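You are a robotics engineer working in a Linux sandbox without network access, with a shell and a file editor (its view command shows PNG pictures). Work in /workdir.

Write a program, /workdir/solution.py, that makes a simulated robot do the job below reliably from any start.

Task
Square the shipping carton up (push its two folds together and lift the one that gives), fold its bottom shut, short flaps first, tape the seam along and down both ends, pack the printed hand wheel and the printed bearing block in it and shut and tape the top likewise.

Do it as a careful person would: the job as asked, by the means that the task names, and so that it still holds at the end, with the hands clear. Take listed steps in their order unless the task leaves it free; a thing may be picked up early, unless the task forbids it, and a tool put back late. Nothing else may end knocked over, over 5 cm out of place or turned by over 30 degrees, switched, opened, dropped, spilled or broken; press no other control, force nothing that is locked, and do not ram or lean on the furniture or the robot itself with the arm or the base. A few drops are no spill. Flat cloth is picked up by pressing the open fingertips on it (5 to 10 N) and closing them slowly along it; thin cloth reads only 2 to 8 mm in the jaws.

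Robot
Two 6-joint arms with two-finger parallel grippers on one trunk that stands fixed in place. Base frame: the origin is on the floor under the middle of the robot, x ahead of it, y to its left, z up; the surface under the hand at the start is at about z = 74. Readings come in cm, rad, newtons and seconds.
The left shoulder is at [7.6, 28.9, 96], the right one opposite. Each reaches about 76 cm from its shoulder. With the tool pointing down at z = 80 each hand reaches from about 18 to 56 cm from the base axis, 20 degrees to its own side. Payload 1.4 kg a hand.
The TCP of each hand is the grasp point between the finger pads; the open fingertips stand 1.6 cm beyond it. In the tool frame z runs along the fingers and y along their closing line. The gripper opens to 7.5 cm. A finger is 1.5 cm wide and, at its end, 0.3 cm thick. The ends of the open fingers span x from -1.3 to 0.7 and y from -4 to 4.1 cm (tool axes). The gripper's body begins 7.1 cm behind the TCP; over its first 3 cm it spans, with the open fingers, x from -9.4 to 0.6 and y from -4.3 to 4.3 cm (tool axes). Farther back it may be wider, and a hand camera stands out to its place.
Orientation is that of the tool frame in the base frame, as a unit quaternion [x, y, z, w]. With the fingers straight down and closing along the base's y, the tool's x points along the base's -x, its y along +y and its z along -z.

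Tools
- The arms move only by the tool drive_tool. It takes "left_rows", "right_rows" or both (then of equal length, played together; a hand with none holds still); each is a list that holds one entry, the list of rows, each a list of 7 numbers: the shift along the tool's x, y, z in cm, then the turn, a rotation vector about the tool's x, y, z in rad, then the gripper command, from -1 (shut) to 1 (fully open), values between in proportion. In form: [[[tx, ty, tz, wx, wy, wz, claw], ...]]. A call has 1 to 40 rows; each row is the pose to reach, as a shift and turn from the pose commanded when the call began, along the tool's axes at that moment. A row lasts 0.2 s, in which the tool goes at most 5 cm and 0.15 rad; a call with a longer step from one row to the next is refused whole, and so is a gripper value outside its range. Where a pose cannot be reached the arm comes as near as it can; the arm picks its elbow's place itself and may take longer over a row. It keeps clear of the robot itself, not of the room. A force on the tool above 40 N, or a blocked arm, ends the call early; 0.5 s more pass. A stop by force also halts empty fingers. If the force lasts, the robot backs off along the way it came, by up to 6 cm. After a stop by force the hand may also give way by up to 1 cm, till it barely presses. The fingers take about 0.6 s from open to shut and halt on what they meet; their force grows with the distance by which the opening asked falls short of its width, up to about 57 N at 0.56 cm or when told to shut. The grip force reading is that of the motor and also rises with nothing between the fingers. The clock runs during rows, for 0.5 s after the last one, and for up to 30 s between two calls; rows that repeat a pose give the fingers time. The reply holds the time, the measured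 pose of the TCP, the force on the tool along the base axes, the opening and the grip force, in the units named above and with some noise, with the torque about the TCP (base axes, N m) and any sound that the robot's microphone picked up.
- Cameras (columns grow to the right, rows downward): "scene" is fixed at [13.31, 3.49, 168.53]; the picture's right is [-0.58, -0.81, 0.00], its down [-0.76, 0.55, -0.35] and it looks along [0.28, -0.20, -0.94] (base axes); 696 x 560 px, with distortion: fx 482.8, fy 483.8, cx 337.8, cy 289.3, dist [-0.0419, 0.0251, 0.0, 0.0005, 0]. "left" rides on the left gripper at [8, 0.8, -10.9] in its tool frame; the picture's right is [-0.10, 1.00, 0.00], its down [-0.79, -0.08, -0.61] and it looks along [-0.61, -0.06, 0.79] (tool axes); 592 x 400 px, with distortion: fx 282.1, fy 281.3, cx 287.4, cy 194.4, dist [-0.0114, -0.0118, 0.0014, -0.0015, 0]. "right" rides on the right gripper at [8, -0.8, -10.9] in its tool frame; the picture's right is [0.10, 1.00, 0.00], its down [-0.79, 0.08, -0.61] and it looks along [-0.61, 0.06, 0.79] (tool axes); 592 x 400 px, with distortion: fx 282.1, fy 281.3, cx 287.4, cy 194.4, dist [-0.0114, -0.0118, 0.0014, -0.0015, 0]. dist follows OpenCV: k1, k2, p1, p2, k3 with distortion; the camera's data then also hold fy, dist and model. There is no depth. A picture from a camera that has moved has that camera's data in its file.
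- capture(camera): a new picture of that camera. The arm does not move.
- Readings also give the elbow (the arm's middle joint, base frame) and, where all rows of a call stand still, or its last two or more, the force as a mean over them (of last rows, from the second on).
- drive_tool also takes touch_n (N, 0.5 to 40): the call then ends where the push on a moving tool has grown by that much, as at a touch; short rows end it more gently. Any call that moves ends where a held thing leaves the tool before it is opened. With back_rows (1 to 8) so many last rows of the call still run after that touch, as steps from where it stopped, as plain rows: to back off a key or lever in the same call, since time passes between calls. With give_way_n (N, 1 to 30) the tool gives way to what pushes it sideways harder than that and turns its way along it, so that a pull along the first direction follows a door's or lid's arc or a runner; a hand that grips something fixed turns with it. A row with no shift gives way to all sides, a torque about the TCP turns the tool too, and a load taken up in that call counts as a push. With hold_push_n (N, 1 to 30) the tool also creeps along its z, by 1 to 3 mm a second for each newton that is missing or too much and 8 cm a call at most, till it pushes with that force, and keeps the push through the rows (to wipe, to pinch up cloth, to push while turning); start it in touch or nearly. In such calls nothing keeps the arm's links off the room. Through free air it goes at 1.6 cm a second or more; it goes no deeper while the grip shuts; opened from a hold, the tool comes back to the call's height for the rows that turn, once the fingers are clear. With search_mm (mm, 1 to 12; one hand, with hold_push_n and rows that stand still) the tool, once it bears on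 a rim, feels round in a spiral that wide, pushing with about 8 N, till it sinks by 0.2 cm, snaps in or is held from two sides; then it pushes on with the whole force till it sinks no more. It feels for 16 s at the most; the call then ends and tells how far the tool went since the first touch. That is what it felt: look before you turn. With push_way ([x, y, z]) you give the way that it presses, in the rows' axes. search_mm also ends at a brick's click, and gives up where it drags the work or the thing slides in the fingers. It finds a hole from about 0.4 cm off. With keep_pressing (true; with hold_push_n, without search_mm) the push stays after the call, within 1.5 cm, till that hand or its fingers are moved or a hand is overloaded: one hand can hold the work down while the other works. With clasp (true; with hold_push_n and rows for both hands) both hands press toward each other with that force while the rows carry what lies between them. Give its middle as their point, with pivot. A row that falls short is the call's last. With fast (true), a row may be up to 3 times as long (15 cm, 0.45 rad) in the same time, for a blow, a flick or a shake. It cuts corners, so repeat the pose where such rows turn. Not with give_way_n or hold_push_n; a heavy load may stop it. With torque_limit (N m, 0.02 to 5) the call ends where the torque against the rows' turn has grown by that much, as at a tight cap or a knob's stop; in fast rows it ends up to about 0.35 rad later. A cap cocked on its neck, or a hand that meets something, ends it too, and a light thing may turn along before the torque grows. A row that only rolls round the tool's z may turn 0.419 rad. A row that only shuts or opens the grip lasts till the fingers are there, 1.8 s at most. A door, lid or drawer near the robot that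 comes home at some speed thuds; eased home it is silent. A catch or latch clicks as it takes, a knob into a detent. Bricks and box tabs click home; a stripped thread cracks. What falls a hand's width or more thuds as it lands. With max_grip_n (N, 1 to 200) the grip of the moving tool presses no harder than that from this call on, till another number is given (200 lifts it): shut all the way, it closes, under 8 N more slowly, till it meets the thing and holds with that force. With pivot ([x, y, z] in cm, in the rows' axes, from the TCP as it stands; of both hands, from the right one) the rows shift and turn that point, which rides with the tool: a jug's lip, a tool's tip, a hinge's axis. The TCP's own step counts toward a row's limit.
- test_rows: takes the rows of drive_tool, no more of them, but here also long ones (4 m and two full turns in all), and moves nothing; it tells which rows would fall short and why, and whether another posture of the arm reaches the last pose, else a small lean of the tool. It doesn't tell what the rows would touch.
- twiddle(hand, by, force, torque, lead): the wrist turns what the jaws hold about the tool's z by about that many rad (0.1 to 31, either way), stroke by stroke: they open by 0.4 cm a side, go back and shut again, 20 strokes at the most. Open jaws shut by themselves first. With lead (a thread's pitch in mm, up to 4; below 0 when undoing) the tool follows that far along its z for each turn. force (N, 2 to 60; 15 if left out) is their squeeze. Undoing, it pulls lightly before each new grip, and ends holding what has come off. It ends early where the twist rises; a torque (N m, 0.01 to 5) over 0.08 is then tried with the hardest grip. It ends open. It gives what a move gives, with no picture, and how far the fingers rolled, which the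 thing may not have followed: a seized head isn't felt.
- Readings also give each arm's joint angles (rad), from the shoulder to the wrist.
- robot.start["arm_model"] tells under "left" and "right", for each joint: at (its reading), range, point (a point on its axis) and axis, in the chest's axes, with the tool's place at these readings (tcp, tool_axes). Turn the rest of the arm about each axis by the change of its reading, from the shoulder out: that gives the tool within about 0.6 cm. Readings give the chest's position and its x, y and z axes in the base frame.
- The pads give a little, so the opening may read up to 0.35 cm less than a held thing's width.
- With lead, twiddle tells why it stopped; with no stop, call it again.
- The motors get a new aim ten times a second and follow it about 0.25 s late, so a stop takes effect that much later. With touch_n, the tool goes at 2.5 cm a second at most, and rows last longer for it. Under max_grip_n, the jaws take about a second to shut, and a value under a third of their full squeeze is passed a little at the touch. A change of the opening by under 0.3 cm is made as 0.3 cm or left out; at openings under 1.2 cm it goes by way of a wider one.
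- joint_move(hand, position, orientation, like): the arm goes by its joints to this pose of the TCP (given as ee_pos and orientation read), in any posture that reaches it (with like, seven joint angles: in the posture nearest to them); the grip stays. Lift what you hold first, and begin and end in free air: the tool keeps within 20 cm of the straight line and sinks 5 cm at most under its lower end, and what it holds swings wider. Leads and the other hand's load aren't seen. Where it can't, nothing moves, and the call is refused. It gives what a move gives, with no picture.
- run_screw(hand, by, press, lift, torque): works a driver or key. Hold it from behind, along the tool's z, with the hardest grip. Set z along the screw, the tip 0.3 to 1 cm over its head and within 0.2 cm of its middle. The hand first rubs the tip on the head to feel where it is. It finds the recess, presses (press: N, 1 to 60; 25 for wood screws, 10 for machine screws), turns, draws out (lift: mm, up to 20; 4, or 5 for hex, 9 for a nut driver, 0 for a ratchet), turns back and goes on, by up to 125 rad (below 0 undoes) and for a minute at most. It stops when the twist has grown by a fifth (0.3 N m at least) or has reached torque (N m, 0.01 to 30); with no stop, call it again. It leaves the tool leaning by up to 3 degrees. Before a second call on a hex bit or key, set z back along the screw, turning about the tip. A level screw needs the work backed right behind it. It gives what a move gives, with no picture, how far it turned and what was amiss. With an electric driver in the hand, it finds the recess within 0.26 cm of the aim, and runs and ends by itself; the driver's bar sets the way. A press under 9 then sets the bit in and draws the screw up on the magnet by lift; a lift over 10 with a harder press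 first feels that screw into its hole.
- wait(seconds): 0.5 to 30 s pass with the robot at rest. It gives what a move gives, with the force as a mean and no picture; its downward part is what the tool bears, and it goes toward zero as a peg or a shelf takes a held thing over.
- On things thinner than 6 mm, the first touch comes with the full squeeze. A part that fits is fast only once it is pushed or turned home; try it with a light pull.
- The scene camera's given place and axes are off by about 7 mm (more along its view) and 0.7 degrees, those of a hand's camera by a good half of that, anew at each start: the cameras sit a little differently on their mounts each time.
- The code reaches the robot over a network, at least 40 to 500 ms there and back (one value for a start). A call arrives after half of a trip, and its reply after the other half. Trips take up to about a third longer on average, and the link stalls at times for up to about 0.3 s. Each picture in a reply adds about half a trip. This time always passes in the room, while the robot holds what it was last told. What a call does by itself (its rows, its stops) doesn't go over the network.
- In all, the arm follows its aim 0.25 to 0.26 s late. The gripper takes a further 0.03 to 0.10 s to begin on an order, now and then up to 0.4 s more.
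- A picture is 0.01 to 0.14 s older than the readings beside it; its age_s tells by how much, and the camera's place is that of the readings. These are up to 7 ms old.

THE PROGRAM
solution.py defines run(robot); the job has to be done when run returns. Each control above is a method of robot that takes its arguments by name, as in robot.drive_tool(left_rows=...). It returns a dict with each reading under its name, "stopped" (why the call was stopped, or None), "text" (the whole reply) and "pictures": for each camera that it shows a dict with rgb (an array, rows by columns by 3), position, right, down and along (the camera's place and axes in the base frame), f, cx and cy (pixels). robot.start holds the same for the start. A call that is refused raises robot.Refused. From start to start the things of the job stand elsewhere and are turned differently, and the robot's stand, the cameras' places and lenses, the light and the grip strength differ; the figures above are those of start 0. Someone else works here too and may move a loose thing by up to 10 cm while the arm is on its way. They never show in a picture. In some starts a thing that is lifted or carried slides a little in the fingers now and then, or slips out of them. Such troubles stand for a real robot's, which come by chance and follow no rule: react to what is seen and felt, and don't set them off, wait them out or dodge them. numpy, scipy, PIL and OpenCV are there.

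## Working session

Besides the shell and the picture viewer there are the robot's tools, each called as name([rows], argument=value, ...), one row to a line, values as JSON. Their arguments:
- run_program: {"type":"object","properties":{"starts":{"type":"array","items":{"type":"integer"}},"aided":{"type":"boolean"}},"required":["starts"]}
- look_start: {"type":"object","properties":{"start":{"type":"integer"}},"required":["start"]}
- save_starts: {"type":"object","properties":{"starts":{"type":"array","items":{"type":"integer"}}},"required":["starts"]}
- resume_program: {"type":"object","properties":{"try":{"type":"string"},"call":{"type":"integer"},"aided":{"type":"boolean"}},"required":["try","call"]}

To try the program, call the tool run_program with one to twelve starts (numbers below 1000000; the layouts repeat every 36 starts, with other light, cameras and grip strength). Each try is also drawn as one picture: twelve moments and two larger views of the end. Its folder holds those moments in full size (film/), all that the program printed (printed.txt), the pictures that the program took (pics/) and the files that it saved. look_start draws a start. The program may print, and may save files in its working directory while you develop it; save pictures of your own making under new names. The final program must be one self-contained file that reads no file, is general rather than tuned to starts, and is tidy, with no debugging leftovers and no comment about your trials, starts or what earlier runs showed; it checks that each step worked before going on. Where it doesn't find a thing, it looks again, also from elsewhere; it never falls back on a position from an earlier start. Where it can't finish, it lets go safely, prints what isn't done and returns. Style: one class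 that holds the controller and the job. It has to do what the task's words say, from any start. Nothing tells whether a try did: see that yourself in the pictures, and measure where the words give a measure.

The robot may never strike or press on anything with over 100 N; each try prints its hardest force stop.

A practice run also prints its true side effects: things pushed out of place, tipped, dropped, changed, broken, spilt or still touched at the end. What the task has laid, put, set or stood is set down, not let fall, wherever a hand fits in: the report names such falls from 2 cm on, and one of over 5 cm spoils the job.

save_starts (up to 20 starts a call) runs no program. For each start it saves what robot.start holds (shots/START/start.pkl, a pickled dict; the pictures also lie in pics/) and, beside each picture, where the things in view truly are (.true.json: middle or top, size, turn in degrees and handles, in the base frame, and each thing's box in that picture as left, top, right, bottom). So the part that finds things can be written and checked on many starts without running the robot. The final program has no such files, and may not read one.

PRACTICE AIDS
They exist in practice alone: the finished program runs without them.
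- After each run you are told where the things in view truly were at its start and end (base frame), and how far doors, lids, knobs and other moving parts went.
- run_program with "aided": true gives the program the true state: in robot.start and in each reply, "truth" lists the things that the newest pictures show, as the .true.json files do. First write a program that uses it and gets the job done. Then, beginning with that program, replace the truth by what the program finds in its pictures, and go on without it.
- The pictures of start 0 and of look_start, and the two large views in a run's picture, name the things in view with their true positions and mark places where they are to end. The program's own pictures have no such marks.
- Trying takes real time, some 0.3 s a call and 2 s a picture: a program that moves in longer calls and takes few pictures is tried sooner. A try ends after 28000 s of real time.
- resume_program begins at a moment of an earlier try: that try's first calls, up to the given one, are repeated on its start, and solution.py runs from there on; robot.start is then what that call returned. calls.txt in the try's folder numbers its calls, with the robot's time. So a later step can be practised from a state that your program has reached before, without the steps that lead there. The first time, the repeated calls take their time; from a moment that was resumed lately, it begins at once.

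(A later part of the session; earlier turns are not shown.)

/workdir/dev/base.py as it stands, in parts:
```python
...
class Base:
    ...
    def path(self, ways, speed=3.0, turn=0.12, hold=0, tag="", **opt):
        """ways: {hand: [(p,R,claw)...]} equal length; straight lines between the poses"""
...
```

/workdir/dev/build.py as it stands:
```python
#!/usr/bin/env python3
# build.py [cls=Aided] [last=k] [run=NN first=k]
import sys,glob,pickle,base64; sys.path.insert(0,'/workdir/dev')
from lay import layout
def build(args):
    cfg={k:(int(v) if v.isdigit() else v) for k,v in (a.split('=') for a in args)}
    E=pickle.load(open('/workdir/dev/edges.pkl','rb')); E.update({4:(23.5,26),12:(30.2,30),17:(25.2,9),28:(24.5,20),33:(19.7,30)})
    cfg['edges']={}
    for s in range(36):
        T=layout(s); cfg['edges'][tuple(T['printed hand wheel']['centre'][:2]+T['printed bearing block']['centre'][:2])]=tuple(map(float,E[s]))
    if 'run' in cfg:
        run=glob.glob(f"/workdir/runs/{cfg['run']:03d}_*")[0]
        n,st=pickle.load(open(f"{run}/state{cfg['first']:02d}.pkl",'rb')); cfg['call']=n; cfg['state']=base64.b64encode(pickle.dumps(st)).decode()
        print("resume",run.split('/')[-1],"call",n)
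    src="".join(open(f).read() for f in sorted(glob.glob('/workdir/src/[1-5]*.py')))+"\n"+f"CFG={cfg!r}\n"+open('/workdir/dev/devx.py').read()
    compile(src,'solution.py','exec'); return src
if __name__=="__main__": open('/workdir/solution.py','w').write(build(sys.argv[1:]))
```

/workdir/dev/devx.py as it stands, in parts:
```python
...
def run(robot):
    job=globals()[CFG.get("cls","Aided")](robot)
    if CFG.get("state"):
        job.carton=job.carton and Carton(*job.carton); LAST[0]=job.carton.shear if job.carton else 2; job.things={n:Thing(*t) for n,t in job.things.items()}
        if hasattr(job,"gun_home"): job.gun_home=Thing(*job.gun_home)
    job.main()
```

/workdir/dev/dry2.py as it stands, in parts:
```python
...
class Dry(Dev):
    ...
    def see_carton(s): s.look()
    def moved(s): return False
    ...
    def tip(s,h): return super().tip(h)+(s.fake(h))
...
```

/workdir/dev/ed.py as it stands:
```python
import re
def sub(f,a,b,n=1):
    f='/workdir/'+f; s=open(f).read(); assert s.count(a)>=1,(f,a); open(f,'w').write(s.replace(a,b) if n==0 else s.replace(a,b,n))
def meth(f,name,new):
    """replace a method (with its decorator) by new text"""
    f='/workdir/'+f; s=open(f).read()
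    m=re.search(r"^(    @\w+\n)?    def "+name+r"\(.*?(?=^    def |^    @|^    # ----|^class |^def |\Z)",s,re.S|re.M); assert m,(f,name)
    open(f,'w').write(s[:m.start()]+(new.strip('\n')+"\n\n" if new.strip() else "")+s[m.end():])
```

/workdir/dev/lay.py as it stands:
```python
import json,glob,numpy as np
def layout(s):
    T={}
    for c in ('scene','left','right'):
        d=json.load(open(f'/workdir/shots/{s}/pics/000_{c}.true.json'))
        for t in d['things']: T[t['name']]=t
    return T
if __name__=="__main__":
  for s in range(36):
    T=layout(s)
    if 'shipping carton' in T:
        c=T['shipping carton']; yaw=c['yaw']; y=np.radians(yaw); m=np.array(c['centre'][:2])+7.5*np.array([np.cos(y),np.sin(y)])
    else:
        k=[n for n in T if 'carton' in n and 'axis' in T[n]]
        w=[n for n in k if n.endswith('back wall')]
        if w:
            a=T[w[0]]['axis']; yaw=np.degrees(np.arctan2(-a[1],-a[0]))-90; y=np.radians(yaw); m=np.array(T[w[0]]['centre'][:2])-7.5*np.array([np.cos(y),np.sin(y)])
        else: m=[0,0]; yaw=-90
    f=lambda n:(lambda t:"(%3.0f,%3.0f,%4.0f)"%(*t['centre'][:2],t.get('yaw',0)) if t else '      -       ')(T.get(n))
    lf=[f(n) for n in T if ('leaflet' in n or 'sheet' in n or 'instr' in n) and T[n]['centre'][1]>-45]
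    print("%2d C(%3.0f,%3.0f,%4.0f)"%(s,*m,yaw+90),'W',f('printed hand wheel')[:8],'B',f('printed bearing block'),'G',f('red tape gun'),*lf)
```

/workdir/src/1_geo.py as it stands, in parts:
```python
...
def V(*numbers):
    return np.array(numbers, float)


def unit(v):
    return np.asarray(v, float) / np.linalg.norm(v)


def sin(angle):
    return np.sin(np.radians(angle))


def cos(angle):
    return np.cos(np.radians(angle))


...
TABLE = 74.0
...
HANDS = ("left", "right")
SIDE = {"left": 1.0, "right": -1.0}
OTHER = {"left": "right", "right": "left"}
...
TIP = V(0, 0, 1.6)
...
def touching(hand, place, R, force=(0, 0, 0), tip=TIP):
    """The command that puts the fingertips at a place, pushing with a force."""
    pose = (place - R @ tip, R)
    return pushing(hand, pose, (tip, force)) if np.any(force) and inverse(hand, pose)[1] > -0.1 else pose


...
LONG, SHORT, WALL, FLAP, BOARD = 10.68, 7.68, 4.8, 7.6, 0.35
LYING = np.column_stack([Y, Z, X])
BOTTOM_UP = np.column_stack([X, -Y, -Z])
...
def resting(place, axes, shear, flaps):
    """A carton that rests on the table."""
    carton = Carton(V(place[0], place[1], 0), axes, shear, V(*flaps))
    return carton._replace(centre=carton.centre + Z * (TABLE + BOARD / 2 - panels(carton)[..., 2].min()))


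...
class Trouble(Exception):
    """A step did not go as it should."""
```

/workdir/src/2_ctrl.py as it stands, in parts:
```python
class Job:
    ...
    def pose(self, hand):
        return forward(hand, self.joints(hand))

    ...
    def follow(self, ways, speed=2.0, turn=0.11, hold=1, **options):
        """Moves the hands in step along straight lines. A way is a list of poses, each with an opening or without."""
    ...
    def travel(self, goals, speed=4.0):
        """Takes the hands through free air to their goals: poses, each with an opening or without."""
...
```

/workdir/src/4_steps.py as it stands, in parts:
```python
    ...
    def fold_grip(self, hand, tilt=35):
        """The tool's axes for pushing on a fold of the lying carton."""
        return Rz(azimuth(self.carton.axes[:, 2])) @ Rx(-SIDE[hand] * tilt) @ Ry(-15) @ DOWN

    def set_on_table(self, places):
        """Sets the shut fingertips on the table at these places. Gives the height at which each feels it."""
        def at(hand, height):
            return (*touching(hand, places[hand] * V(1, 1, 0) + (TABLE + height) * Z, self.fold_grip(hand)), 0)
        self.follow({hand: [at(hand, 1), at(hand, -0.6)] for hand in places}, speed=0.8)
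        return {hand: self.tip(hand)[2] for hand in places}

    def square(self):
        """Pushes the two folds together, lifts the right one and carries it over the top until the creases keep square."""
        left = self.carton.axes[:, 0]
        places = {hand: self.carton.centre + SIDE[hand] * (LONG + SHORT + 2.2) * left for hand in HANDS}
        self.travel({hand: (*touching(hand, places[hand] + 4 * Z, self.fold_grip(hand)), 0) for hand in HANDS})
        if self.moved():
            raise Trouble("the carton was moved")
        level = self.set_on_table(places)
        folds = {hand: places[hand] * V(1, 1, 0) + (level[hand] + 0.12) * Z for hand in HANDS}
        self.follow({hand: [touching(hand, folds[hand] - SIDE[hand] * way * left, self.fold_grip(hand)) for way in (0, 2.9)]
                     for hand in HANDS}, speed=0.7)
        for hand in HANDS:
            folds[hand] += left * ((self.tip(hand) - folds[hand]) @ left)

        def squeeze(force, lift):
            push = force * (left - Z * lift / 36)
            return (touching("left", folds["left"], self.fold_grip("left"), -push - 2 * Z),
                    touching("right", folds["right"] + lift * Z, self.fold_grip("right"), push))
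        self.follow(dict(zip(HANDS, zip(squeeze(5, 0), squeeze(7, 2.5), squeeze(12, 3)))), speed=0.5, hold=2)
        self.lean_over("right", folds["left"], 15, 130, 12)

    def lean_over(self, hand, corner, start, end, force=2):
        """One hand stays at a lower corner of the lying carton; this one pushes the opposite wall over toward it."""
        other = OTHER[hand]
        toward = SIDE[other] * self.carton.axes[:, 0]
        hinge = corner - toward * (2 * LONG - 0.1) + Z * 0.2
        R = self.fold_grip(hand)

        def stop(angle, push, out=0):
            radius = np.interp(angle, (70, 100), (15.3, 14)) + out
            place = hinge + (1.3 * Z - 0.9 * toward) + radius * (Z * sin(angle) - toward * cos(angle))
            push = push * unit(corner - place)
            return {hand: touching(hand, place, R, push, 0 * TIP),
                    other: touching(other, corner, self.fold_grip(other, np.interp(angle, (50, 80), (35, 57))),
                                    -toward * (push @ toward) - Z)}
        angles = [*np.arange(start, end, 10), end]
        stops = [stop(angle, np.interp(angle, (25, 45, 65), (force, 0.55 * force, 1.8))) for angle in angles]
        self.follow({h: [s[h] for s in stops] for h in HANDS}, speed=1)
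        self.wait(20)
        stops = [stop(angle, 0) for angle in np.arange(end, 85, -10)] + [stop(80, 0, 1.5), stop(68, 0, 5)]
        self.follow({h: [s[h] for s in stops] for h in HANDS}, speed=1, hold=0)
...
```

```bash
cd /workdir; cat > dev/lg.py <<'E'
#!/usr/bin/env python3
# lg.py run [start] first last : compact log of steps
import sys,glob,re
a=sys.argv[1:]; r=a[0].split(':'); d=sorted(glob.glob(f"/workdir/runs/{int(r[0]):03d}_start{r[1] if len(r)>1 else '*'}"))[0]
lo,hi=(int(a[1]),int(a[2] if len(a)>2 and a[2].isdigit() else a[1])) if len(a)>1 and a[1].isdigit() else (0,99)
k=-1; last=None; out=[]
for l in open(d+'/log.txt'):
    l=re.sub(r'\s+',' ',l.strip()).replace('[ ','[').replace(' ]',']').replace('drive ','').replace('. ',' ').replace('.]',']')
    m=re.match(r'# STEP (\d+)',l)
    if m: k=int(m[1])
    if not lo<=k<=hi: continue
    if l.startswith('c=['):
        if l!=last and 'n' not in a: out[-1]+='  | '+l[2:].replace('tilt=0 ','').replace('up=','').replace('fl=','').replace('yaw=','y')
        last=l
    elif 'captu' in l: out.append('cap')
    else: out.append(re.sub(r't=\S+ ','',l).replace(' w0.0',''))
for l in out:
    if l=='cap' or ('n' in a and l[0]!='#' and 'STOP' not in l) or ('r' in a and not (l[0]=='#' or 'STOP' in l)) or ('c' in a and l[0]=='#' and 'STEP' not in l): continue
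    print(l[:230])
E
chmod +x dev/lg.py; dev/lg.py 45 3 7
```

```text
# STEP 3 square
[17] l7 [43.8 8.8 79.9] F[-2.5 0.5 0.2] r7 [41.7 -33.8 79.7] F[2.4 -0.7 -0.2]  | [43.1 -12.5 74.7] +b y-3 sh=2 0 -0 - 0|0 0 - 0
# SEEN c=[43.1 -12.5 74.7] up=+b yaw=-3 tilsh=2 fl=0 -0 - 0|0 0 - 0 WANT c=[43.1 -12.5 74.5] up=+b yaw=-3 tilsh=2 fl=0 0|0 0
[19] l8 [43.7 8.8 75.7] F[-6.1 10.4 20.8] r8 [41.6 -33.4 75.5] F[-3.2 1.9 9.6]
[20] l9 [43.8 6.5 76.1] F[-1.9 4.8 3.2] r9 [41.7 -31.6 75.6] F[0 -3.7 0.1]  | [43.1 -12.7 74.7] +b y-3 sh=2 0 0 - 0|0 0 - 0
[21] l16 [43.4 6.5 76.3] F[-0.3 13.1 0.2] r16 [41.3 -31 79.4] F[-2.6 -12.5 1.1]  | [43 -12.4 76.6] +b y-3 tilt=6 sh=2 0 0 - 0|0 0 - 0
[22] l36 [45 7.8 75.8] F[1.9 13.4 3.1] r36 [43.4 -11.6 84.9] F[-1.7 -18.5 2]  | [45.4 -1.3 82.2] +b y-9 tilt=5 sh=112 0 -0 - 0|0 1 - 0
[23] wait t=70.2  | [45.4 -1.2 82.2] +b y-9 tilt=5 sh=112 0 -0 - 0|0 1 - 0
[24] l23 [44.3 7 76] F[1.1 -0.1 -0.6] r23 [42.5 -24 95.1] F[-0.7 1.4 -0.4]  | [43.8 -9 81] +b y-7 sh=62 0 0 - 0|0 1 - 0
[25] l3 [43.8 10.2 79.6] F[-2.5 -0.3 0] r3 [42.4 -25.9 95.2] F[-2.6 1.8 -1.1]
cap  | [43.8 -9 80.9] +b y-7 sh=62 0 0 -0 0|0 1 -0 0
# SEEN c=[43.8 -9 80.9] up=+b yaw=-7 tilsh=62 fl=0 0 -0 0|0 1 -0 0 WANT c=[43.5 -4.9 81.9] up=+b yaw=-3 tilsh=90 fl=0 0|0 0
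# STEP 4 stand up
[27] l14 [29.9 48 96.8] F[0.3 0.8 -0.8]
[28] r24 [28.1 -14.7 90.6] F[0 0 -0.1] w5.57
# SEEN c=[43.8 -9 80.9] up=+b yaw=-7 tilsh=62 fl=0 0 -0 0|0 1 -0 0 WANT c=[43.8 -9 80.9] up=+b yaw=-7 tilsh=62 fl=0 0|0 0
[30] r4 [33.1 -15.3 89.9] F[-0.9 -0.3 1.4] w5.57
[31] r5 [33.1 -15.3 90.1] F[-0.6 0.7 1.1] w0.31  | [43.8 -9 81.5] +b y-8 tilt=5 sh=59 0 -0 -0 -8|0 4 -0 0
[32] r24 [46.2 -13.8 96.4] F[-2.2 -2 1.5] w0.28  | [41 -5.7 86.5] -t y88 tilt=1 sh=57 0 -0 -2 8|-0 4 -0 0
[33] r5 [45.8 -14 96.2] F[-2.2 -1.1 -1.2] w4.51  | [40.6 -5.7 86.4] -t y86 sh=57 0 0 -1 1|-0 2 -0 0
[34] r5 [42.4 -14 100.9] F[3.4 1.9 1.1] w4.51  | [40.2 -5.7 86.4] -t y85 sh=57 0 0 -1 1|-0 1 -0 0
[35] r16 [47.9 -30 98.2] F[-2 -0.8 -0.5] w4.51  | [40.2 -5.7 86.4] -t y85 sh=57 0 0 -1 1|- - -0 0
# SEEN c=[40.2 -5.7 86.4] up=-t yaw=85 tilsh=57 fl=0 0 -1 1|- - -0 0 WANT c=[39 -10 86.6] up=-t yaw=90 tilsh=90 fl=0 0|0 0
# STEP 5 turn
[37] r14 [32 -8.8 102.1] F[-1.9 -0.8 -2.5] w4.9  | [40.2 -5.7 86.4] -t y85 sh=57 0 0 -1 1|-0 1 -0 0
cap  | [40.2 -5.7 86.4] -t y85 sh=57 0 0 - 1|-0 1 - 0
# SEEN c=[40.2 -5.7 86.4] up=-t yaw=85 tilsh=57 fl=0 0 - 1|-0 1 - 0 WANT c=[40.2 -5.7 86.6] up=-t yaw=85 tilsh=57 fl=0 0|0 0
[39] r5 [32.2 -7 97.7] F[-0.3 0 0.2] w4.9
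[40] r5 [32.2 -7.1 97.6] F[-0.2 -0.3 0] w0.28  | [39.1 -5.4 86.4] -t y84 sh=59 0 1 - 1|-0 1 - 0
[41] r12 [31.2 -12.2 97.5] F[0.6 1.5 0.5] w0.28  | [37.7 -9.6 86.4] -t y90 sh=60 0 2 - 1|-0 1 - 0
[42] r5 [31.3 -12.1 97.5] F[0.4 0.8 -0.1] w4.93  | [37.7 -9.6 86.4] -t y90 sh=60 0 1 - 1|-0 1 - 0
[43] r4 [31.4 -14 101.7] F[-1.3 0.3 -1.9] w4.93
[44] r18 [29.1 -36.3 98.1] F[0.3 0.1 0.5] w4.93  | [37.7 -9.6 86.4] -t y90 sh=60 0 1 - 1|- 1 - 0
cap  | [37.6 -9.6 86.4] -t y89 sh=60 0 1 -1 1|- 1 -0 0
# SEEN c=[37.6 -9.6 86.4] up=-t yaw=89 tilsh=60 fl=0 1 -1 1|- 1 -0 0 WANT c=[39.1 -10 86.6] up=-t yaw=90 tilsh=57 fl=0 0|0 0
# STEP 6 fold short
[46] l20 [37.8 6.3 97.9] F[1.9 0.1 -0.3] w1.51 r20 [37.4 -25.6 97.7] F[-0.4 -0.2 -0.6] w1.54  | [37.6 -9.6 86.4] -t y89 sh=60 0 1 -1 1|-0 1 -0 0
# SEEN c=[37.6 -9.6 86.4] up=-t yaw=89 tilsh=60 fl=0 1 -1 1|-0 1 -0 0 WANT c=[37.6 -9.6 86.6] up=-t yaw=89 tilsh=60 fl=0 0|0 0
[48] l24 [37.1 -0.2 90.3] F[-1.4 3 17.4] w1.48 r24 [37.2 -18 90.2] F[-1.9 -4.3 23.7] w1.6  | [37 -9.8 86.3] -t y148 tilt=2 sh=13 7 -6 3 -2|-0 -15 -1 2
[49] wait t=139.7  | [37 -9.8 86.3] -t y148 tilt=3 sh=13 7 -6 3 -2|-0 -15 -1 2
[50] l14 [37.8 2 98.5] F[1.7 -1.8 0.8] w1.51 r14 [37.3 -21.3 98.3] F[-3.2 0.7 -1.9] w1.54  | [37.1 -6.8 86.4] -t y148 sh=38 1 -1 1 -0|-0 -3 -1 -1
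[51] l25 [46.6 19.1 98.2] F[-4 0.1 -1.6] w1.51 r25 [29.1 -36.3 97.9] F[1.9 0.2 -0.3] w1.54  | [37.2 -6.8 86.4] -t y148 sh=38 1 -1 1 -0|-0 -3 - -1
# SEEN c=[37.2 -6.8 86.4] up=-t yaw=148 tilsh=38 fl=1 -1 1 -0|-0 -3 - -1 WANT c=[37.6 -9.6 86.6] up=-t yaw=89 tilsh=60 fl=90 0|0 0
# STEP 7 turn back
[53] l10 [29.9 47.9 97.1] F[-1.2 -0.4 0.2] w1.51  | [37.1 -6.9 86.4] -t y148 sh=38 1 -1 1 -0|- -3 -1 -
[54] r10 [29.7 -11.1 102.1] F[0.9 0.3 -1.2] w4.93  | [37.2 -6.9 86.4] -t y148 sh=38 1 -1 1 -0|-0 -3 -1 -1
# SEEN c=[37.2 -6.9 86.4] up=-t yaw=148 tilsh=38 fl=1 -1 1 -0|-0 -3 -1 -1 WANT c=[37.2 -6.8 86.6] up=-t yaw=148 tilsh=38 fl=90 0|0 0
[56] r5 [31.2 -12.3 97.7] F[-0.1 0.6 1.2] w4.93  | [37.3 -6.6 86.4] -t y148 sh=38 1 0 1 -0|-0 -3 -1 0
[57] r5 [31.3 -12.3 97.6] F[-0.7 -1.2 -0.5]  | [37.2 -6.7 86.4] -t y148 sh=38 1 0 1 -0|-0 -3 -1 0
[58] r5 [31.3 -12.3 97.6] F[0.3 1.5 0.4] w4.98  | [37.3 -6.5 86.4] -t y147 sh=38 1 1 1 -0|-0 -3 -1 0
```

```bash
cd /workdir; for r in runs/0{10,11,13,14,15,16,17,18,19,20,21,22}_start27; do echo $r $(grep -o "lW=[0-9]*" $r/printed.txt | uniq | tr '\n' ' '); done; grep -v "^\[" runs/010_start27/printed.txt | cut -c1-100 | head -24
```

```text
runs/010_start27 lW=71 lW=82 lW=93 lW=104 lW=114 lW=127 lW=135 lW=81
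runs/011_start27 lW=2
runs/013_start27 lW=2
runs/014_start27 lW=2
runs/015_start27 lW=81 lW=65 lW=68 lW=73 lW=72 lW=46
runs/016_start27 lW=81 lW=83
runs/017_start27 lW=2
runs/018_start27 lW=81 lW=88 lW=87 lW=89 lW=81
runs/019_start27 lW=81 lW=78 lW=72 lW=70 lW=69
runs/020_start27 lW=69 lW=70 lW=69 lW=58 lW=49 lW=38 lW=30 lW=26 lW=21 lW=14 lW=12 lW=22 lW=21 lW=20
runs/021_start27 lW=135 lW=93
runs/022_start27 lW=82 lW=78 lW=76 lW=77 lW=75 lW=72 lW=68 lW=66 lW=59 lW=60 lW=59 lW=60 lW=59
    l p=[42.74  6.58 75.75] e=[ 0.04  0.52 -0.19] er=[0.8 0.3 0.7] F=[-0.8  6.4  5. ] w=0.0 g=44.3
      truth: C@[43.8, -5.8, 74.3] y-93.0 t0 lW=71 rW=71 bW=109 l_b=0 r_b=-0 f_b=0 b_b=0 l_t=0 b_t=0 
    r p=[ 42.46 -19.43  90.76] e=[ 0.28 -0.56  0.02] er=[ 1.   1.  -0.4] F=[ 2.  -2.1  0.2] w=0.0 g=
      truth: C@[43.8, -5.9, 74.3] y-93.0 t0 lW=82 rW=82 bW=98 l_b=0 r_b=-0 f_b=0 b_b=0 l_t=0 b_t=0 f
    r p=[ 42.55 -16.49  90.93] e=[ 0.36 -0.19  0.48] er=[ 2.4  0.5 -0.2] F=[ 1.3 -2.6  3. ] w=0.0 g=
      truth: C@[43.8, -5.9, 74.3] y-93.0 t1 lW=93 rW=93 bW=87 l_b=0 r_b=-0 f_b=0 b_b=0 l_t=0 b_t=0 f
    r p=[ 42.43 -13.81  90.63] e=[0.24 0.09 0.91] er=[3.4 0.7 0. ] F=[-0.2 -0.8  4.1] w=0.0 g=44.6
      truth: C@[43.8, -5.9, 74.3] y-93.0 t1 lW=104 rW=104 bW=76 l_b=0 r_b=-0 f_b=-0 b_b=0 l_t=0 b_t=
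    r p=[ 42.42 -11.36  89.99] e=[0.22 0.2  0.92] er=[3.6 0.6 0.2] F=[ 0.  -0.6  4.5] w=0.0 g=44.8
      truth: C@[43.8, -5.9, 74.3] y-93.0 t1 lW=114 rW=114 bW=66 l_b=0 r_b=-0 f_b=-0 b_b=0 l_t=0 b_t=
    r p=[42.48 -9.51 88.73] e=[ 0.28 -0.14  0.71] er=[ 2.4  0.8 -0.2] F=[-1.  -3.1  2. ] w=0.0 g=44.
      truth: C@[43.7, -7.0, 74.7] y-94.0 t3 lW=127 rW=127 bW=53 l_b=0 r_b=-0 b_b=0 f_b=0 l_t=0 b_t=0
    r p=[42.28 -8.38 87.6 ] e=[ 0.08 -1.    0.99] er=[ 1.   1.5 -0.6] F=[ -4.2 -16.7  16.7] w=0.0 g=
      truth: C@[43.3, -7.5, 75.0] y-95.0 t5 lW=135 rW=135 bW=45 l_b=0 r_b=-0 b_b=0 f_b=0 l_t=0 b_t=0
    r p=[ 42.59 -28.35  95.62] e=[ 0.29 -0.35 -0.2 ] er=[ 1.8  1.2 -0.3] F=[-2.3  0.4 -0.8] w=0.0 g=
      truth: C@[43.4, -7.5, 74.2] y-95.0 t0 lW=81 rW=81 bW=99 l_b=0 f_b=0 r_b=-0 b_b=0 l_t=0 f_t=0 r
    l p=[42.56 11.19 80.81] e=[-0.14  0.13 -0.13] er=[0.  0.5 0.2] F=[ 2.  -0.6 -1.3] w=0.0 g=44.4
      truth: C@[43.4, -7.5, 74.2] y-95.0 t0 lW=81 rW=81 bW=99 l_b=0 r_b=-0 f_b=0 b_b=0 l_t=0 r_t=-0 
```

```bash
cd /workdir; ls runs/045_start27/film; cat > dev/film.py <<'E'
#!/usr/bin/env python3
# film.py run[:start] idx... : montage of film frames
import sys,glob,cv2,numpy as np
r=sys.argv[1].split(':'); d=sorted(glob.glob(f"/workdir/runs/{int(r[0]):03d}_start{r[1] if len(r)>1 else '*'}"))[0]
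fs=sorted(glob.glob(d+'/film/*')); ims=[cv2.imread(fs[int(i)]) if len(i)<3 else cv2.imread(glob.glob(d+f'/pics/{i}_*.png')[0]) for i in sys.argv[2:]]
ims=[cv2.resize(np.clip(i*1.3,0,255).astype('u1'),(640,int(640*i.shape[0]/i.shape[1]))) for i in ims]
H=max(i.shape[0] for i in ims); ims=[cv2.copyMakeBorder(i,0,H-i.shape[0],0,0,0) for i in ims]
if len(ims)%2 and len(ims)>1: ims.append(ims[0]*0)
cv2.imwrite('/tmp/a.png',np.vstack([np.hstack(ims[i:i+2]) for i in range(0,len(ims),2)]))
E
chmod +x dev/film.py
```

```text
00_0s.png
01_19s.png
02_31s.png
03_42s.png
04_76s.png
05_86s.png
06_97s.png
07_104s.png
08_124s.png
09_140s.png
10_149s.png
11_162s.png
```

```bash
cd /workdir; python3 - <<'E'
import sys; sys.path.insert(0,'dev')
from ed import *
meth('src/4_steps.py','set_on_table','''
    def set_on_table(self, places, widths):
        """Sets the outer fingertips on the table at these places. Gives the places at which the hands feel it."""
        def at(hand, height):
            return (*self.outer_finger(hand, places[hand] + height * Z, widths[hand]), widths[hand])
        self.travel({hand: at(hand, 4.5) for hand in places})
        if self.moved():
            raise Trouble("the carton was moved")
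        self.follow({hand: [at(hand, 1), at(hand, -0.6)] for hand in places}, speed=0.8)
        return {hand: places[hand] + Z * (self.outer_tip(hand)[2] - TABLE) for hand in places}

    def outer_finger(self, hand, place, width, force=(0, 0, 0), tilt=35):
        """The command that puts the outer fingertip at a place beside the lying carton."""
        return touching(hand, place, self.fold_grip(hand, tilt), force, TIP + SIDE[hand] * width / 2 * Y)

    def outer_tip(self, hand):
        return self.tip(hand) + self.pose(hand)[1] @ Y * SIDE[hand] * self.width[hand] / 2
''')
meth('src/4_steps.py','square','''
    def square(self):
        """Opens the carton and bends its creases past square, until they spring back to it."""
        spring = 52
        for _ in range(6):
            if abs(self.carton.shear - 90) < 4:
                return
            hand = "right" if self.carton.shear < 90 else "left"
            if self.carton.shear < 12:
                self.open_flat(90 + spring)
            else:
                self.bend_again(hand, 90 + spring)
            self.see_carton()
            if self.carton.shear > 60:
                spring = np.clip(spring + SIDE[hand] * (self.carton.shear - 90), 25, 68)
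        raise Trouble("the carton does not stay square")

    def open_flat(self, end):
        """Pushes the two folds together, lifts the right one and carries it over the top."""
        left, widths = self.carton.axes[:, 0], {"left": 0, "right": NOTCH}
        middle = self.carton.centre * V(1, 1, 0) + TABLE * Z
        folds = self.set_on_table({hand: middle + SIDE[hand] * (LONG + SHORT + 2.2) * left for hand in HANDS}, widths)
        self.follow({hand: [self.outer_finger(hand, folds[hand] + 0.12 * Z - SIDE[hand] * way * left, widths[hand])
                            for way in (0, 2.9)] for hand in HANDS}, speed=0.7)
        for hand in HANDS:
            folds[hand] += 0.12 * Z + left * ((self.outer_tip(hand) - folds[hand]) @ left)

        def squeeze(force, lift):
            push = force * (left - Z * lift / 36)
            return (self.outer_finger("left", folds["left"], 0, -push - 2 * Z),
                    self.outer_finger("right", folds["right"] + lift * Z, NOTCH, push))
        self.follow(dict(zip(HANDS, zip(squeeze(5, 0), squeeze(7, 2.5), squeeze(12, 3)))), speed=0.5, hold=2)
        self.lean_over("right", folds["right"] + (2 * SHORT - 0.4) * left, folds["left"], 20, end)

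    def bend_again(self, hand, end):
        other, toward = OTHER[hand], -SIDE[hand] * self.carton.axes[:, 0]
        angle = 90 - abs(self.carton.shear - 90)
        middle = self.carton.centre * V(1, 1, 0) + TABLE * Z + toward * SHORT * cos(angle)
        self.travel({hand: (*self.notch(hand, middle - LONG * toward, angle, 5), NOTCH)})
        corner = self.set_on_table({other: middle + (LONG + 2.2) * toward}, {other: 0})[other] + 0.15 * Z
        self.follow({other: [self.outer_finger(other, corner - way * toward, 0) for way in (0, 1.7)]}, speed=0.7)
        self.lean_over(hand, middle - LONG * toward + 0.3 * Z, corner - 1.7 * toward, angle, end)

    def notch(self, hand, hinge, angle, back=0.0, force=(0, 0, 0)):
        """The command that seats the upper edge of a wall, which stands at this angle on its hinge, between the fingertips."""
        toward, tilt = -SIDE[hand] * self.carton.axes[:, 0], np.interp(angle, (90, 140), (35, 20))
        slope = max(angle, 90 - tilt)
        edge = hinge + (2 * SHORT + 0.3) * (Z * sin(angle) - toward * cos(angle))
        place = edge + NOTCH * sin(tilt) * (toward * cos(slope) / sin(slope) - Z) - back * self.fold_grip(hand, tilt)[:, 2]
        return self.outer_finger(hand, place, NOTCH, force, tilt)
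''')
meth('src/4_steps.py','lean_over','''
    def lean_over(self, hand, hinge, corner, start, end):
        """This hand pushes a wall of the lying carton over; the other stays at the far lower corner until it is upright."""
        other, toward = OTHER[hand], -SIDE[hand] * self.carton.axes[:, 0]
        ways = {hand: [], other: []}
        for angle in np.linspace(start, 103, 9):
            push = np.interp(angle, (25, 45, 65), (12, 6.5, 2) if start < 30 else (2, 2, 2))
            push = push * unit(toward * (2 * LONG + 2 * SHORT * cos(angle)) - Z * 2 * SHORT * sin(angle))
            ways[hand].append(self.notch(hand, hinge, angle, np.interp(angle, (20, 55, 90), (1.3, 0, -0.4)), push))
            ways[other].append(self.outer_finger(other, corner, 0, -toward * (push @ toward) - Z,
                                                 np.interp(angle, (50, 90), (35, 48))))
        self.follow(ways, speed=1, hold=0)
        self.follow({other: [self.outer_finger(other, corner + shift, 0, tilt=48) for shift in
                             (4 * toward + 4 * Z, 14.5 * toward + 9 * Z)]}, hold=0)
        self.follow({hand: [self.notch(hand, hinge, angle, -0.3, -3 * Z) for angle in np.linspace(110, end, 5)]},
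                    speed=0.8, hold=10)
        self.follow({hand: [self.notch(hand, hinge, angle) for angle in np.linspace(end - 10, 92, 5)]
                     + [self.notch(hand, hinge, 86, 2.5), self.notch(hand, hinge, 78, 6)]}, speed=1, hold=0)
        self.carton = resting(corner - toward * LONG, self.carton.axes, 90, self.carton.flaps)
''')
sub('src/1_geo.py',"LYING = np","NOTCH = 3.5  # the opening with which a hand straddles an edge of the carton\nLYING = np")
E
python3 dev/build.py run=44 first=3; export OMP_NUM_THREADS=1; sed -n 1,60p dev/dry2.py
```

```text
resume 044_start27 call 16
import sys,os,pickle,io,contextlib; sys.path.insert(0,'/workdir/dev')
from build import build; from lay import layout
src=build([]); os.makedirs('/tmp/dry',exist_ok=True); os.chdir('/tmp/dry'); open('s.py','w').write(src); exec(compile(src,'/tmp/dry/s.py','exec'))
class Fake:
    Refused=Exception
    def __init__(s,k):
        st=pickle.load(open(f'/workdir/shots/{k}/start.pkl','rb')); s.p={h:(V(*st[h+'_ee_pos']),Rot.from_quat(st[h+'_orientation']).as_matrix()) for h in HANDS}; s.t=0
        s.start={**s.out(),'pictures':st['pictures']}
    def out(s):
        d=dict(time_s=round(s.t,1),stopped=None,text='',pictures=dict(left=None,right=None,scene=None))
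        for h in HANDS: d.update({h+'_ee_pos':s.p[h][0],h+'_orientation':Rot.from_matrix(s.p[h][1]).as_quat(),h+'_width':2.2,h+'_wrist_force':[0,0,0]})
        return d
    def drive_tool(s,**k):
        for h in HANDS:
            if h+'_rows' in k:
                rows=np.array([[0]*7]+k[h+'_rows'][0]); assert np.linalg.norm(np.diff(rows[:,:3],axis=0),axis=1).max()<5
                Q=Rot.from_rotvec(rows[:,3:6]); assert (Q[:-1].inv()*Q[1:]).magnitude().max()<.15
                r=rows[-1]; p,M=s.p[h]; s.p[h]=(p+M@r[:3],M@Q[-1].as_matrix()); n=len(rows)
        s.t+=.2*n+.3; return s.out()
    def capture(s,**k): return s.out()
    def wait(s,seconds): s.t+=seconds; return s.out()
class Dry(Dev):
    def spy(s,*a): pass
    def note(s,*a): pass
    def survey(s):
        T=layout(s.no); s.look(np.array([(x,y,TABLE) for x in (28,45,62) for y in range(-62,26,12)]))
        c=true_carton(T,None) if s.no!=7 else resting((39.5,-10),Rz(91)@LYING,2,(0,0,0,0))
        s.carton=resting(c.centre,Rz(azimuth(c.axes[:,2]))@LYING,2,(0,0,0,0)); s.T=T
        for n in NAMES: s.things[n]=s.true_thing(n) or Thing(c.centre*V(1,1,0)+V(4,-31,76.9),8)
        s.gun_home=s.things['gun']; s.T={}
        key=min(CFG["edges"],key=lambda k:np.linalg.norm(V(*k)-np.r_[s.things["wheel"].centre[:2],s.things["block"].centre[:2]]))
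        s.edge,s.side=CFG["edges"][key]; lf=T.get("carton leaflet"); s.foot=lf["centre"][0]-10.5 if lf else max(s.edge+37,panels(s.carton)[...,0].max()+2)
        s.end=lf["centre"][1]+22 if lf else s.side-10
    def see_carton(s): s.look()
    def moved(s): return False
    def see_close(s,h,n): return s.things[n]
    def feel(s,place,pitch,toward,force): s.roll(place,pitch,force*toward,(0,0,0)); return 0
    def roll(s,place,pitch,force=(0,0,0),*a,**k): s.follow({"right":[s.roller_command(place,pitch,force)]}); s.last=place; return True
    def roller(s): return s.last
    def tip(s,h): return super().tip(h)+(s.fake(h))
    def fake(s,h): return Y*(-SIDE[h]*.3*s.robot.n) if 0 else 0
    def set_on_table(s,p): super().set_on_table(p); return {h:TABLE for h in p}
    def store(s,n,k):
        a=s.things[n].centre; super().store(n,k); b=s.things[n].centre
        room=min(box_distance(b*V(1,1,0)+x[0]*Z,x) for x in k)-SIZE[n][0]/2
        s.msg.append(f"{n[0]}{a[:2].round()}>{b[:2].round()}r{room:.0f}")
    def play(s,rows,**o):
        for h in rows:
            q=[inverse(h,p) for p,_ in rows[h]]; m=min(r for _,r in q); i=np.argmin([r for _,r in q]); Q=np.array([x for x,_ in q])
            if m<-.5: print(s.tag,[(t.name,t.lineno) for t in traceback.extract_stack()[-5:-1]],np.degrees(Q[max(i-3,0):i+3]).round())
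            if m<0:
                j=np.argmin(np.minimum(Q[i]-LOW,HIGH-Q[i])); s.bad(f"{h[0]}q{j+1 if min(Q[i,j]-LOW[j],HIGH[j]-Q[i,j])<=m+1e-9 else 'R'}",m,rows[h][i][0][0])
                rows[h]=[(forward(h,np.clip(x,LOW,HIGH)) if r<0 else p,w) for (p,w),(x,r) in zip(rows[h],q)]
            oq=np.array([inverse(OTHER[h],p)[0] for p,_ in rows[OTHER[h]]]) if OTHER[h] in rows else None
            ld=s.load[h]; M,rad=arm_balls(h,Q,rows[h][-1][1],ld)
            d=(box_distance(M,TRUNK)-rad)[:,4:].min()
            if d<0: s.bad(h[0]+"trunk",d,'')
            d=(np.max([(V(s.foot,0,TABLE)-M)@unit(V(1,0,-.5)),M[...,2]-101,M[...,1]-s.end,s.end-44-M[...,1]],0)-rad).min()
            if d<0: s.bad(h[0]+"leaf",d,'')
            d=(M[...,2]-rad-TABLE)[:,:CAMERA_BALL+1].min()
```

resume_program(try="044_start27", call=16, aided=true)

```text
start 27: the program ran to its end; ended at 47 s after 7 calls; force stops 1, the hardest at 42 N; side effects: post carton right is still touched; post carton back is still touched; post carton left is still touched; picture: runs/046_start27/film.png
truly, at the start (base frame, cm): shipping carton middle [43.2, -5.5, 74.2], turned -90.0 degrees; printed hand wheel middle [33.0, 9.2, 75.5], turned 38.0 degrees; shipping carton inside top [39.0, -5.5, 81.8], turned -90.0 degrees; printed bearing block middle [57.3, 16.7, 75.7], turned 49.0 degrees; shipping carton back bottom flap middle [34.6, -20.5, 75.1], turned to 0.0 degrees (shut 90.0, open 0.0); shipping carton front bottom flap middle [34.6, -5.5, 74.2], turned to 0.0 degrees (shut 90.0, open 0.0); shipping carton left bottom flap middle [35.0, -2.5, 74.8], turned to 0.0 degrees (shut 90.0, open 0.0); shipping carton back wall middle [43.2, -20.5, 75.1], turned to 178.0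 degrees (shut 90.0, open 0.0); shipping carton left wall middle [43.2, -2.5, 74.8], turned to 2.0 degrees (shut 90.0, open 0.0); shipping carton back top flap middle [51.8, -20.5, 75.1], turned to 0.0 degrees (shut 90.0, open 0.0); shipping carton front top flap middle [51.8, -5.5, 74.2], turned to 0.0 degrees (shut 90.0, open 0.0); shipping carton left top flap middle [51.4, -2.5, 74.8], turned to 0.0 degrees (shut 90.0, open 0.0); red tape gun middle [46.6, -44.1, 76.9], turned 10.0 degrees
truly, at the end (base frame, cm): shipping carton middle [45.0, -0.8, 79.3], turned -93.0 degrees; printed hand wheel middle [33.2, 12.2, 75.5], turned 5.0 degrees; shipping carton inside top [40.9, 3.1, 86.0], turned -93.0 degrees; printed bearing block middle [57.3, 16.7, 75.7], turned 49.0 degrees; shipping carton right wall middle [44.2, -16.4, 88.3], turned to 2.0 degrees (shut 90.0, open 0.0); shipping carton left wall middle [45.1, 2.1, 78.4], turned to 2.0 degrees (shut 90.0, open 0.0); shipping carton back wall middle [44.3, -13.4, 87.4], turned to 178.0 degrees (shut 90.0, open 0.0); shipping carton left bottom flap middle [36.9, 2.5, 78.3], turned to 0.0 degrees (shut 90.0, open 0.0); shipping carton right bottom flap middle [36.0, -16.0, 88.3], turned to 0.0 degrees (shut 90.0, open 0.0); shipping carton left top flap middle [53.3, 1.7, 78.4], turned to 0.0 degrees (shut 90.0, open 0.0); shipping carton front bottom flap middle [36.3, -0.4, 79.3], turned to -0.0 degrees (shut 90.0, open 0.0); shipping carton back bottom flap middle [35.7, -13.0, 87.4], turned to 0.0 degrees (shut 90.0, open 0.0); shipping carton back top flap middle [53.0, -13.9, 87.4], turned to 0.0 degrees (shut 90.0, open 0.0); shipping carton front top flap middle [53.6, -1.2, 79.3], turned to 0.0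 degrees (shut 90.0, open 0.0); red tape gun middle [46.9, -44.4, 76.9], turned 9.0 degrees; carton leaflet middle [76.6, -15.0, 87.3], turned -90.0 degrees
truly, parts that move: shipping carton back bottom flap turns from 90 (shut) to 0 (open) degrees: 0 at the start, 0 to 0 on the way, 0 at the end; shipping carton front bottom flap turns from 90 (shut) to 0 (open) degrees: 0 at the start, 0 to 0 on the way, -0 at the end; shipping carton left bottom flap turns from 90 (shut) to 0 (open) degrees: 0 at the start, 0 to 0 on the way, 0 at the end; shipping carton back wall turns from 90 (shut) to 0 (open) degrees: 178 at the start, 178 to 178 on the way, 178 at the end; shipping carton left wall turns from 90 (shut) to 0 (open) degrees: 2 at the start, 2 to 2 on the way, 2 at the end; shipping carton back top flap turns from 90 (shut) to 0 (open) degrees: 0 at the start, 0 to 0 on the way, 0 at the end; shipping carton front top flap turns from 90 (shut) to 0 (open) degrees: 0 at the start, 0 to 0 on the way, 0 at the end; shipping carton left top flap turns from 90 (shut) to 0 (open) degrees: 0 at the start, 0 to 0 on the way, 0 at the end
[22] drive t=46.6 l22 [44.3  6.  79. ] F[-2.2 11.4  6.8] w0.0 r22 [ 43.7 -18.9  90.2] F[ 1.5 -9.1  7.9] w3.75  STOP stopped in row 19 (right hand): the force on the tool passed its limit at 42 N (the readings are from after the stop); t
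        c=[44.6 -7.1 83.4] up=+b yaw=-3 tilt=29 sh=2 fl=0 -0 - 0|0 0 - 0
FAIL 3 square call 22: Trouble('stopped in row 19 (right hand): the force on the tool passed its limit at 42 N (the readings are from after the stop); the commanded pose is now the measured one') @ square:677 > open_flat:700 > lean_over:729 > follow:305 > play:292
```

```bash
cd /workdir; dev/lg.py 46 3
```

```text
# STEP 3 square
[17] l7 [43.8 8.8 79.9] F[-2.1 0.4 0.2] r7 [41.8 -32.4 80.8] F[0.2 0.5 1.5] w3.5  | [43.1 -12.5 74.7] +b y-3 sh=2 0 -0 - 0|0 0 - 0
# SEEN c=[43.1 -12.5 74.7] up=+b yaw=-3 tilsh=2 fl=0 -0 - 0|0 0 - 0 WANT c=[43.1 -12.5 74.5] up=+b yaw=-3 tilsh=2 fl=0 0|0 0
[19] l8 [43.8 8.8 75.7] F[-5.6 10.1 20.8] r8 [41.9 -32 76.5] F[-2.6 1.3 12.9] w3.42
[20] l9 [43.8 6.3 76.1] F[-2.6 4.8 3.9] r9 [41.7 -30 76.6] F[2 -5.2 -2.7] w3.53  | [43.1 -12.9 74.7] +b y-3 sh=2 0 0 - 0|0 0 - 0
[21] l17 [43.2 3.4 78.5] F[1.2 -0.2 -1.2] r17 [40.4 -26.6 82.1] F[1.2 -0.5 -1.8] w3.5  | [42.6 -11.6 78.4] +b y-6 tilt=12 sh=2 0 -0 - 0|0 0 - 0
[22] l22 [44.3 6 79] F[-2.2 11.4 6.8] r22 [43.7 -18.9 90.2] F[1.5 -9.1 7.9] w3.75 STOP stopped in row 19 (right hand): the force on the tool passed its limit at 42 N (the readings are from after the stop); t  | [44.6 -7.1 83.4] +b
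```

```bash
cd /workdir; python3 - <<'E'
import sys; sys.path.insert(0,'dev')
from ed import *
meth('src/4_steps.py','open_flat','''
    def open_flat(self, end):
        """Pushes the two folds together, lifts the right one and carries it over the top."""
        left, widths = self.carton.axes[:, 0], {"left": 0, "right": NOTCH}
        middle = self.carton.centre * V(1, 1, 0) + TABLE * Z
        felt = self.set_on_table({hand: middle + SIDE[hand] * (LONG + SHORT + 2.2) * left for hand in HANDS}, widths)
        stops = {"left": ((0, 0.12), (2.2, 0.12), (2.2, -0.12), (2.2, -0.12)),
                 "right": ((0, 0.12), (1.5, 0.12), (2.2, 0.12), (3.7, 0.12))}
        self.follow({hand: [self.outer_finger(hand, felt[hand] + up * Z - SIDE[hand] * way * left, widths[hand])
                            for way, up in stops[hand]] for hand in HANDS}, speed=0.7)
        fold = felt["right"] + 0.12 * Z + left * ((self.outer_tip("right") - felt["right"]) @ left)
        self.follow({"right": [self.outer_finger("right", fold + lift * Z, NOTCH, force * (left - Z * lift / 36))
                               for force, lift in ((5, 0), (8, 2.5), (13, 3))]}, speed=0.5, hold=2)
        self.lean_over("right", fold + (2 * SHORT - 0.4) * left, felt["left"] - 2.2 * left - 0.12 * Z, 20, end)
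''')
sub('src/4_steps.py',"""            ways[other].append(self.outer_finger(other, corner, 0, -toward * (push @ toward) - Z,
                                                 np.interp(angle, (50, 90), (35, 48))))""","""            ways[other].append(self.outer_finger(other, corner, 0, tilt=np.interp(angle, (50, 90), (35, 48))))""")
sub('src/4_steps.py',"""{other: 0})[other] + 0.15 * Z
        self.follow({other: [self.outer_finger(other, corner - way * toward, 0) for way in (0, 1.7)]}, speed=0.7)""","""{other: 0})[other]
        self.follow({other: [self.outer_finger(other, corner + 0.2 * Z - way * toward, 0) for way in (0, 1.7)]}, speed=0.7)""")
E
python3 dev/build.py run=44 first=3
```

```text
resume 044_start27 call 16
```

resume_program(try="044_start27", call=16, aided=true)

```text
start 27: the program ran to its end; ended at 47 s after 7 calls; force stops 1, the hardest at 48 N; side effects: post carton is still touched; post carton back is still touched; post carton left is still touched; post carton right is still touched; picture: runs/047_start27/film.png
truly, at the start (base frame, cm): shipping carton middle [43.2, -5.5, 74.2], turned -90.0 degrees; printed hand wheel middle [33.0, 9.2, 75.5], turned 38.0 degrees; shipping carton inside top [39.0, -5.5, 81.8], turned -90.0 degrees; printed bearing block middle [57.3, 16.7, 75.7], turned 49.0 degrees; shipping carton back bottom flap middle [34.6, -20.5, 75.1], turned to 0.0 degrees (shut 90.0, open 0.0); shipping carton front bottom flap middle [34.6, -5.5, 74.2], turned to 0.0 degrees (shut 90.0, open 0.0); shipping carton left bottom flap middle [35.0, -2.5, 74.8], turned to 0.0 degrees (shut 90.0, open 0.0); shipping carton back wall middle [43.2, -20.5, 75.1], turned to 178.0 degrees (shut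 90.0, open 0.0); shipping carton left wall middle [43.2, -2.5, 74.8], turned to 2.0 degrees (shut 90.0, open 0.0); shipping carton back top flap middle [51.8, -20.5, 75.1], turned to 0.0 degrees (shut 90.0, open 0.0); shipping carton front top flap middle [51.8, -5.5, 74.2], turned to 0.0 degrees (shut 90.0, open 0.0); shipping carton left top flap middle [51.4, -2.5, 74.8], turned to 0.0 degrees (shut 90.0, open 0.0); red tape gun middle [46.6, -44.1, 76.9], turned 10.0 degrees
truly, at the end (base frame, cm): shipping carton middle [43.6, -3.0, 79.9], turned -94.0 degrees; printed hand wheel middle [33.2, 12.2, 75.5], turned 5.0 degrees; shipping carton inside top [39.7, 1.4, 86.3], turned -94.0 degrees; printed bearing block middle [57.3, 16.7, 75.7], turned 49.0 degrees; shipping carton right wall middle [42.6, -17.9, 90.0], turned to 2.0 degrees (shut 90.0, open 0.0); shipping carton back wall middle [42.8, -15.0, 88.9], turned to 178.0 degrees (shut 90.0, open 0.0); shipping carton left wall middle [43.8, -0.2, 78.8], turned to 2.0 degrees (shut 90.0, open 0.0); shipping carton right bottom flap middle [34.3, -17.3, 90.0], turned to 0.0 degrees (shut 90.0, open 0.0); shipping carton back bottom flap middle [34.1, -14.5, 88.9], turned to 0.0 degrees (shut 90.0, open 0.0); shipping carton back top flap middle [51.4, -15.6, 88.9], turned to 0.0 degrees (shut 90.0, open 0.0); shipping carton left bottom flap middle [35.6, 0.4, 78.8], turned to 0.0 degrees (shut 90.0, open 0.0); shipping carton left top flap middle [52.0, -0.7, 78.8], turned to 0.0 degrees (shut 90.0, open 0.0); shipping carton front bottom flap middle [35.0, -2.4, 79.9], turned to 0.0 degrees (shut 90.0, open 0.0); shipping carton front top flap middle [52.2, -3.6, 79.9], turned to 0.0 degrees (shut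 90.0, open 0.0); red tape gun middle [46.8, -44.5, 76.9], turned 9.0 degrees; carton leaflet middle [76.6, -15.0, 87.3], turned -90.0 degrees
truly, parts that move: shipping carton back bottom flap turns from 90 (shut) to 0 (open) degrees: 0 at the start, 0 to 0 on the way, 0 at the end; shipping carton front bottom flap turns from 90 (shut) to 0 (open) degrees: 0 at the start, 0 to 0 on the way, 0 at the end; shipping carton left bottom flap turns from 90 (shut) to 0 (open) degrees: 0 at the start, 0 to 0 on the way, 0 at the end; shipping carton back wall turns from 90 (shut) to 0 (open) degrees: 178 at the start, 178 to 178 on the way, 178 at the end; shipping carton left wall turns from 90 (shut) to 0 (open) degrees: 2 at the start, 2 to 2 on the way, 2 at the end; shipping carton back top flap turns from 90 (shut) to 0 (open) degrees: 0 at the start, 0 to 0 on the way, 0 at the end; shipping carton front top flap turns from 90 (shut) to 0 (open) degrees: 0 at the start, 0 to 0 on the way, 0 at the end; shipping carton left top flap turns from 90 (shut) to 0 (open) degrees: 0 at the start, 0 to 0 on the way, 0 at the end
[22] drive t=47.1 l22 [44.   7.4 76. ] F[-1.8  5.7  3.4] w0.0 r22 [ 42.3 -18.7  90.7] F[ 1.9 -8.6  8.6] w3.64  STOP stopped in row 18 (right hand): the force on the tool passed its limit at 48 N (the readings are from after the stop); t
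        c=[43.2 -9.1 84.5] up=+b yaw=-4 tilt=33 sh=2 fl=0 0 - 0|0 0 - 0
FAIL 3 square call 22: Trouble('stopped in row 18 (right hand): the force on the tool passed its limit at 48 N (the readings are from after the stop); the commanded pose is now the measured one') @ square:677 > open_flat:697 > lean_over:725 > follow:305 > play:292
```

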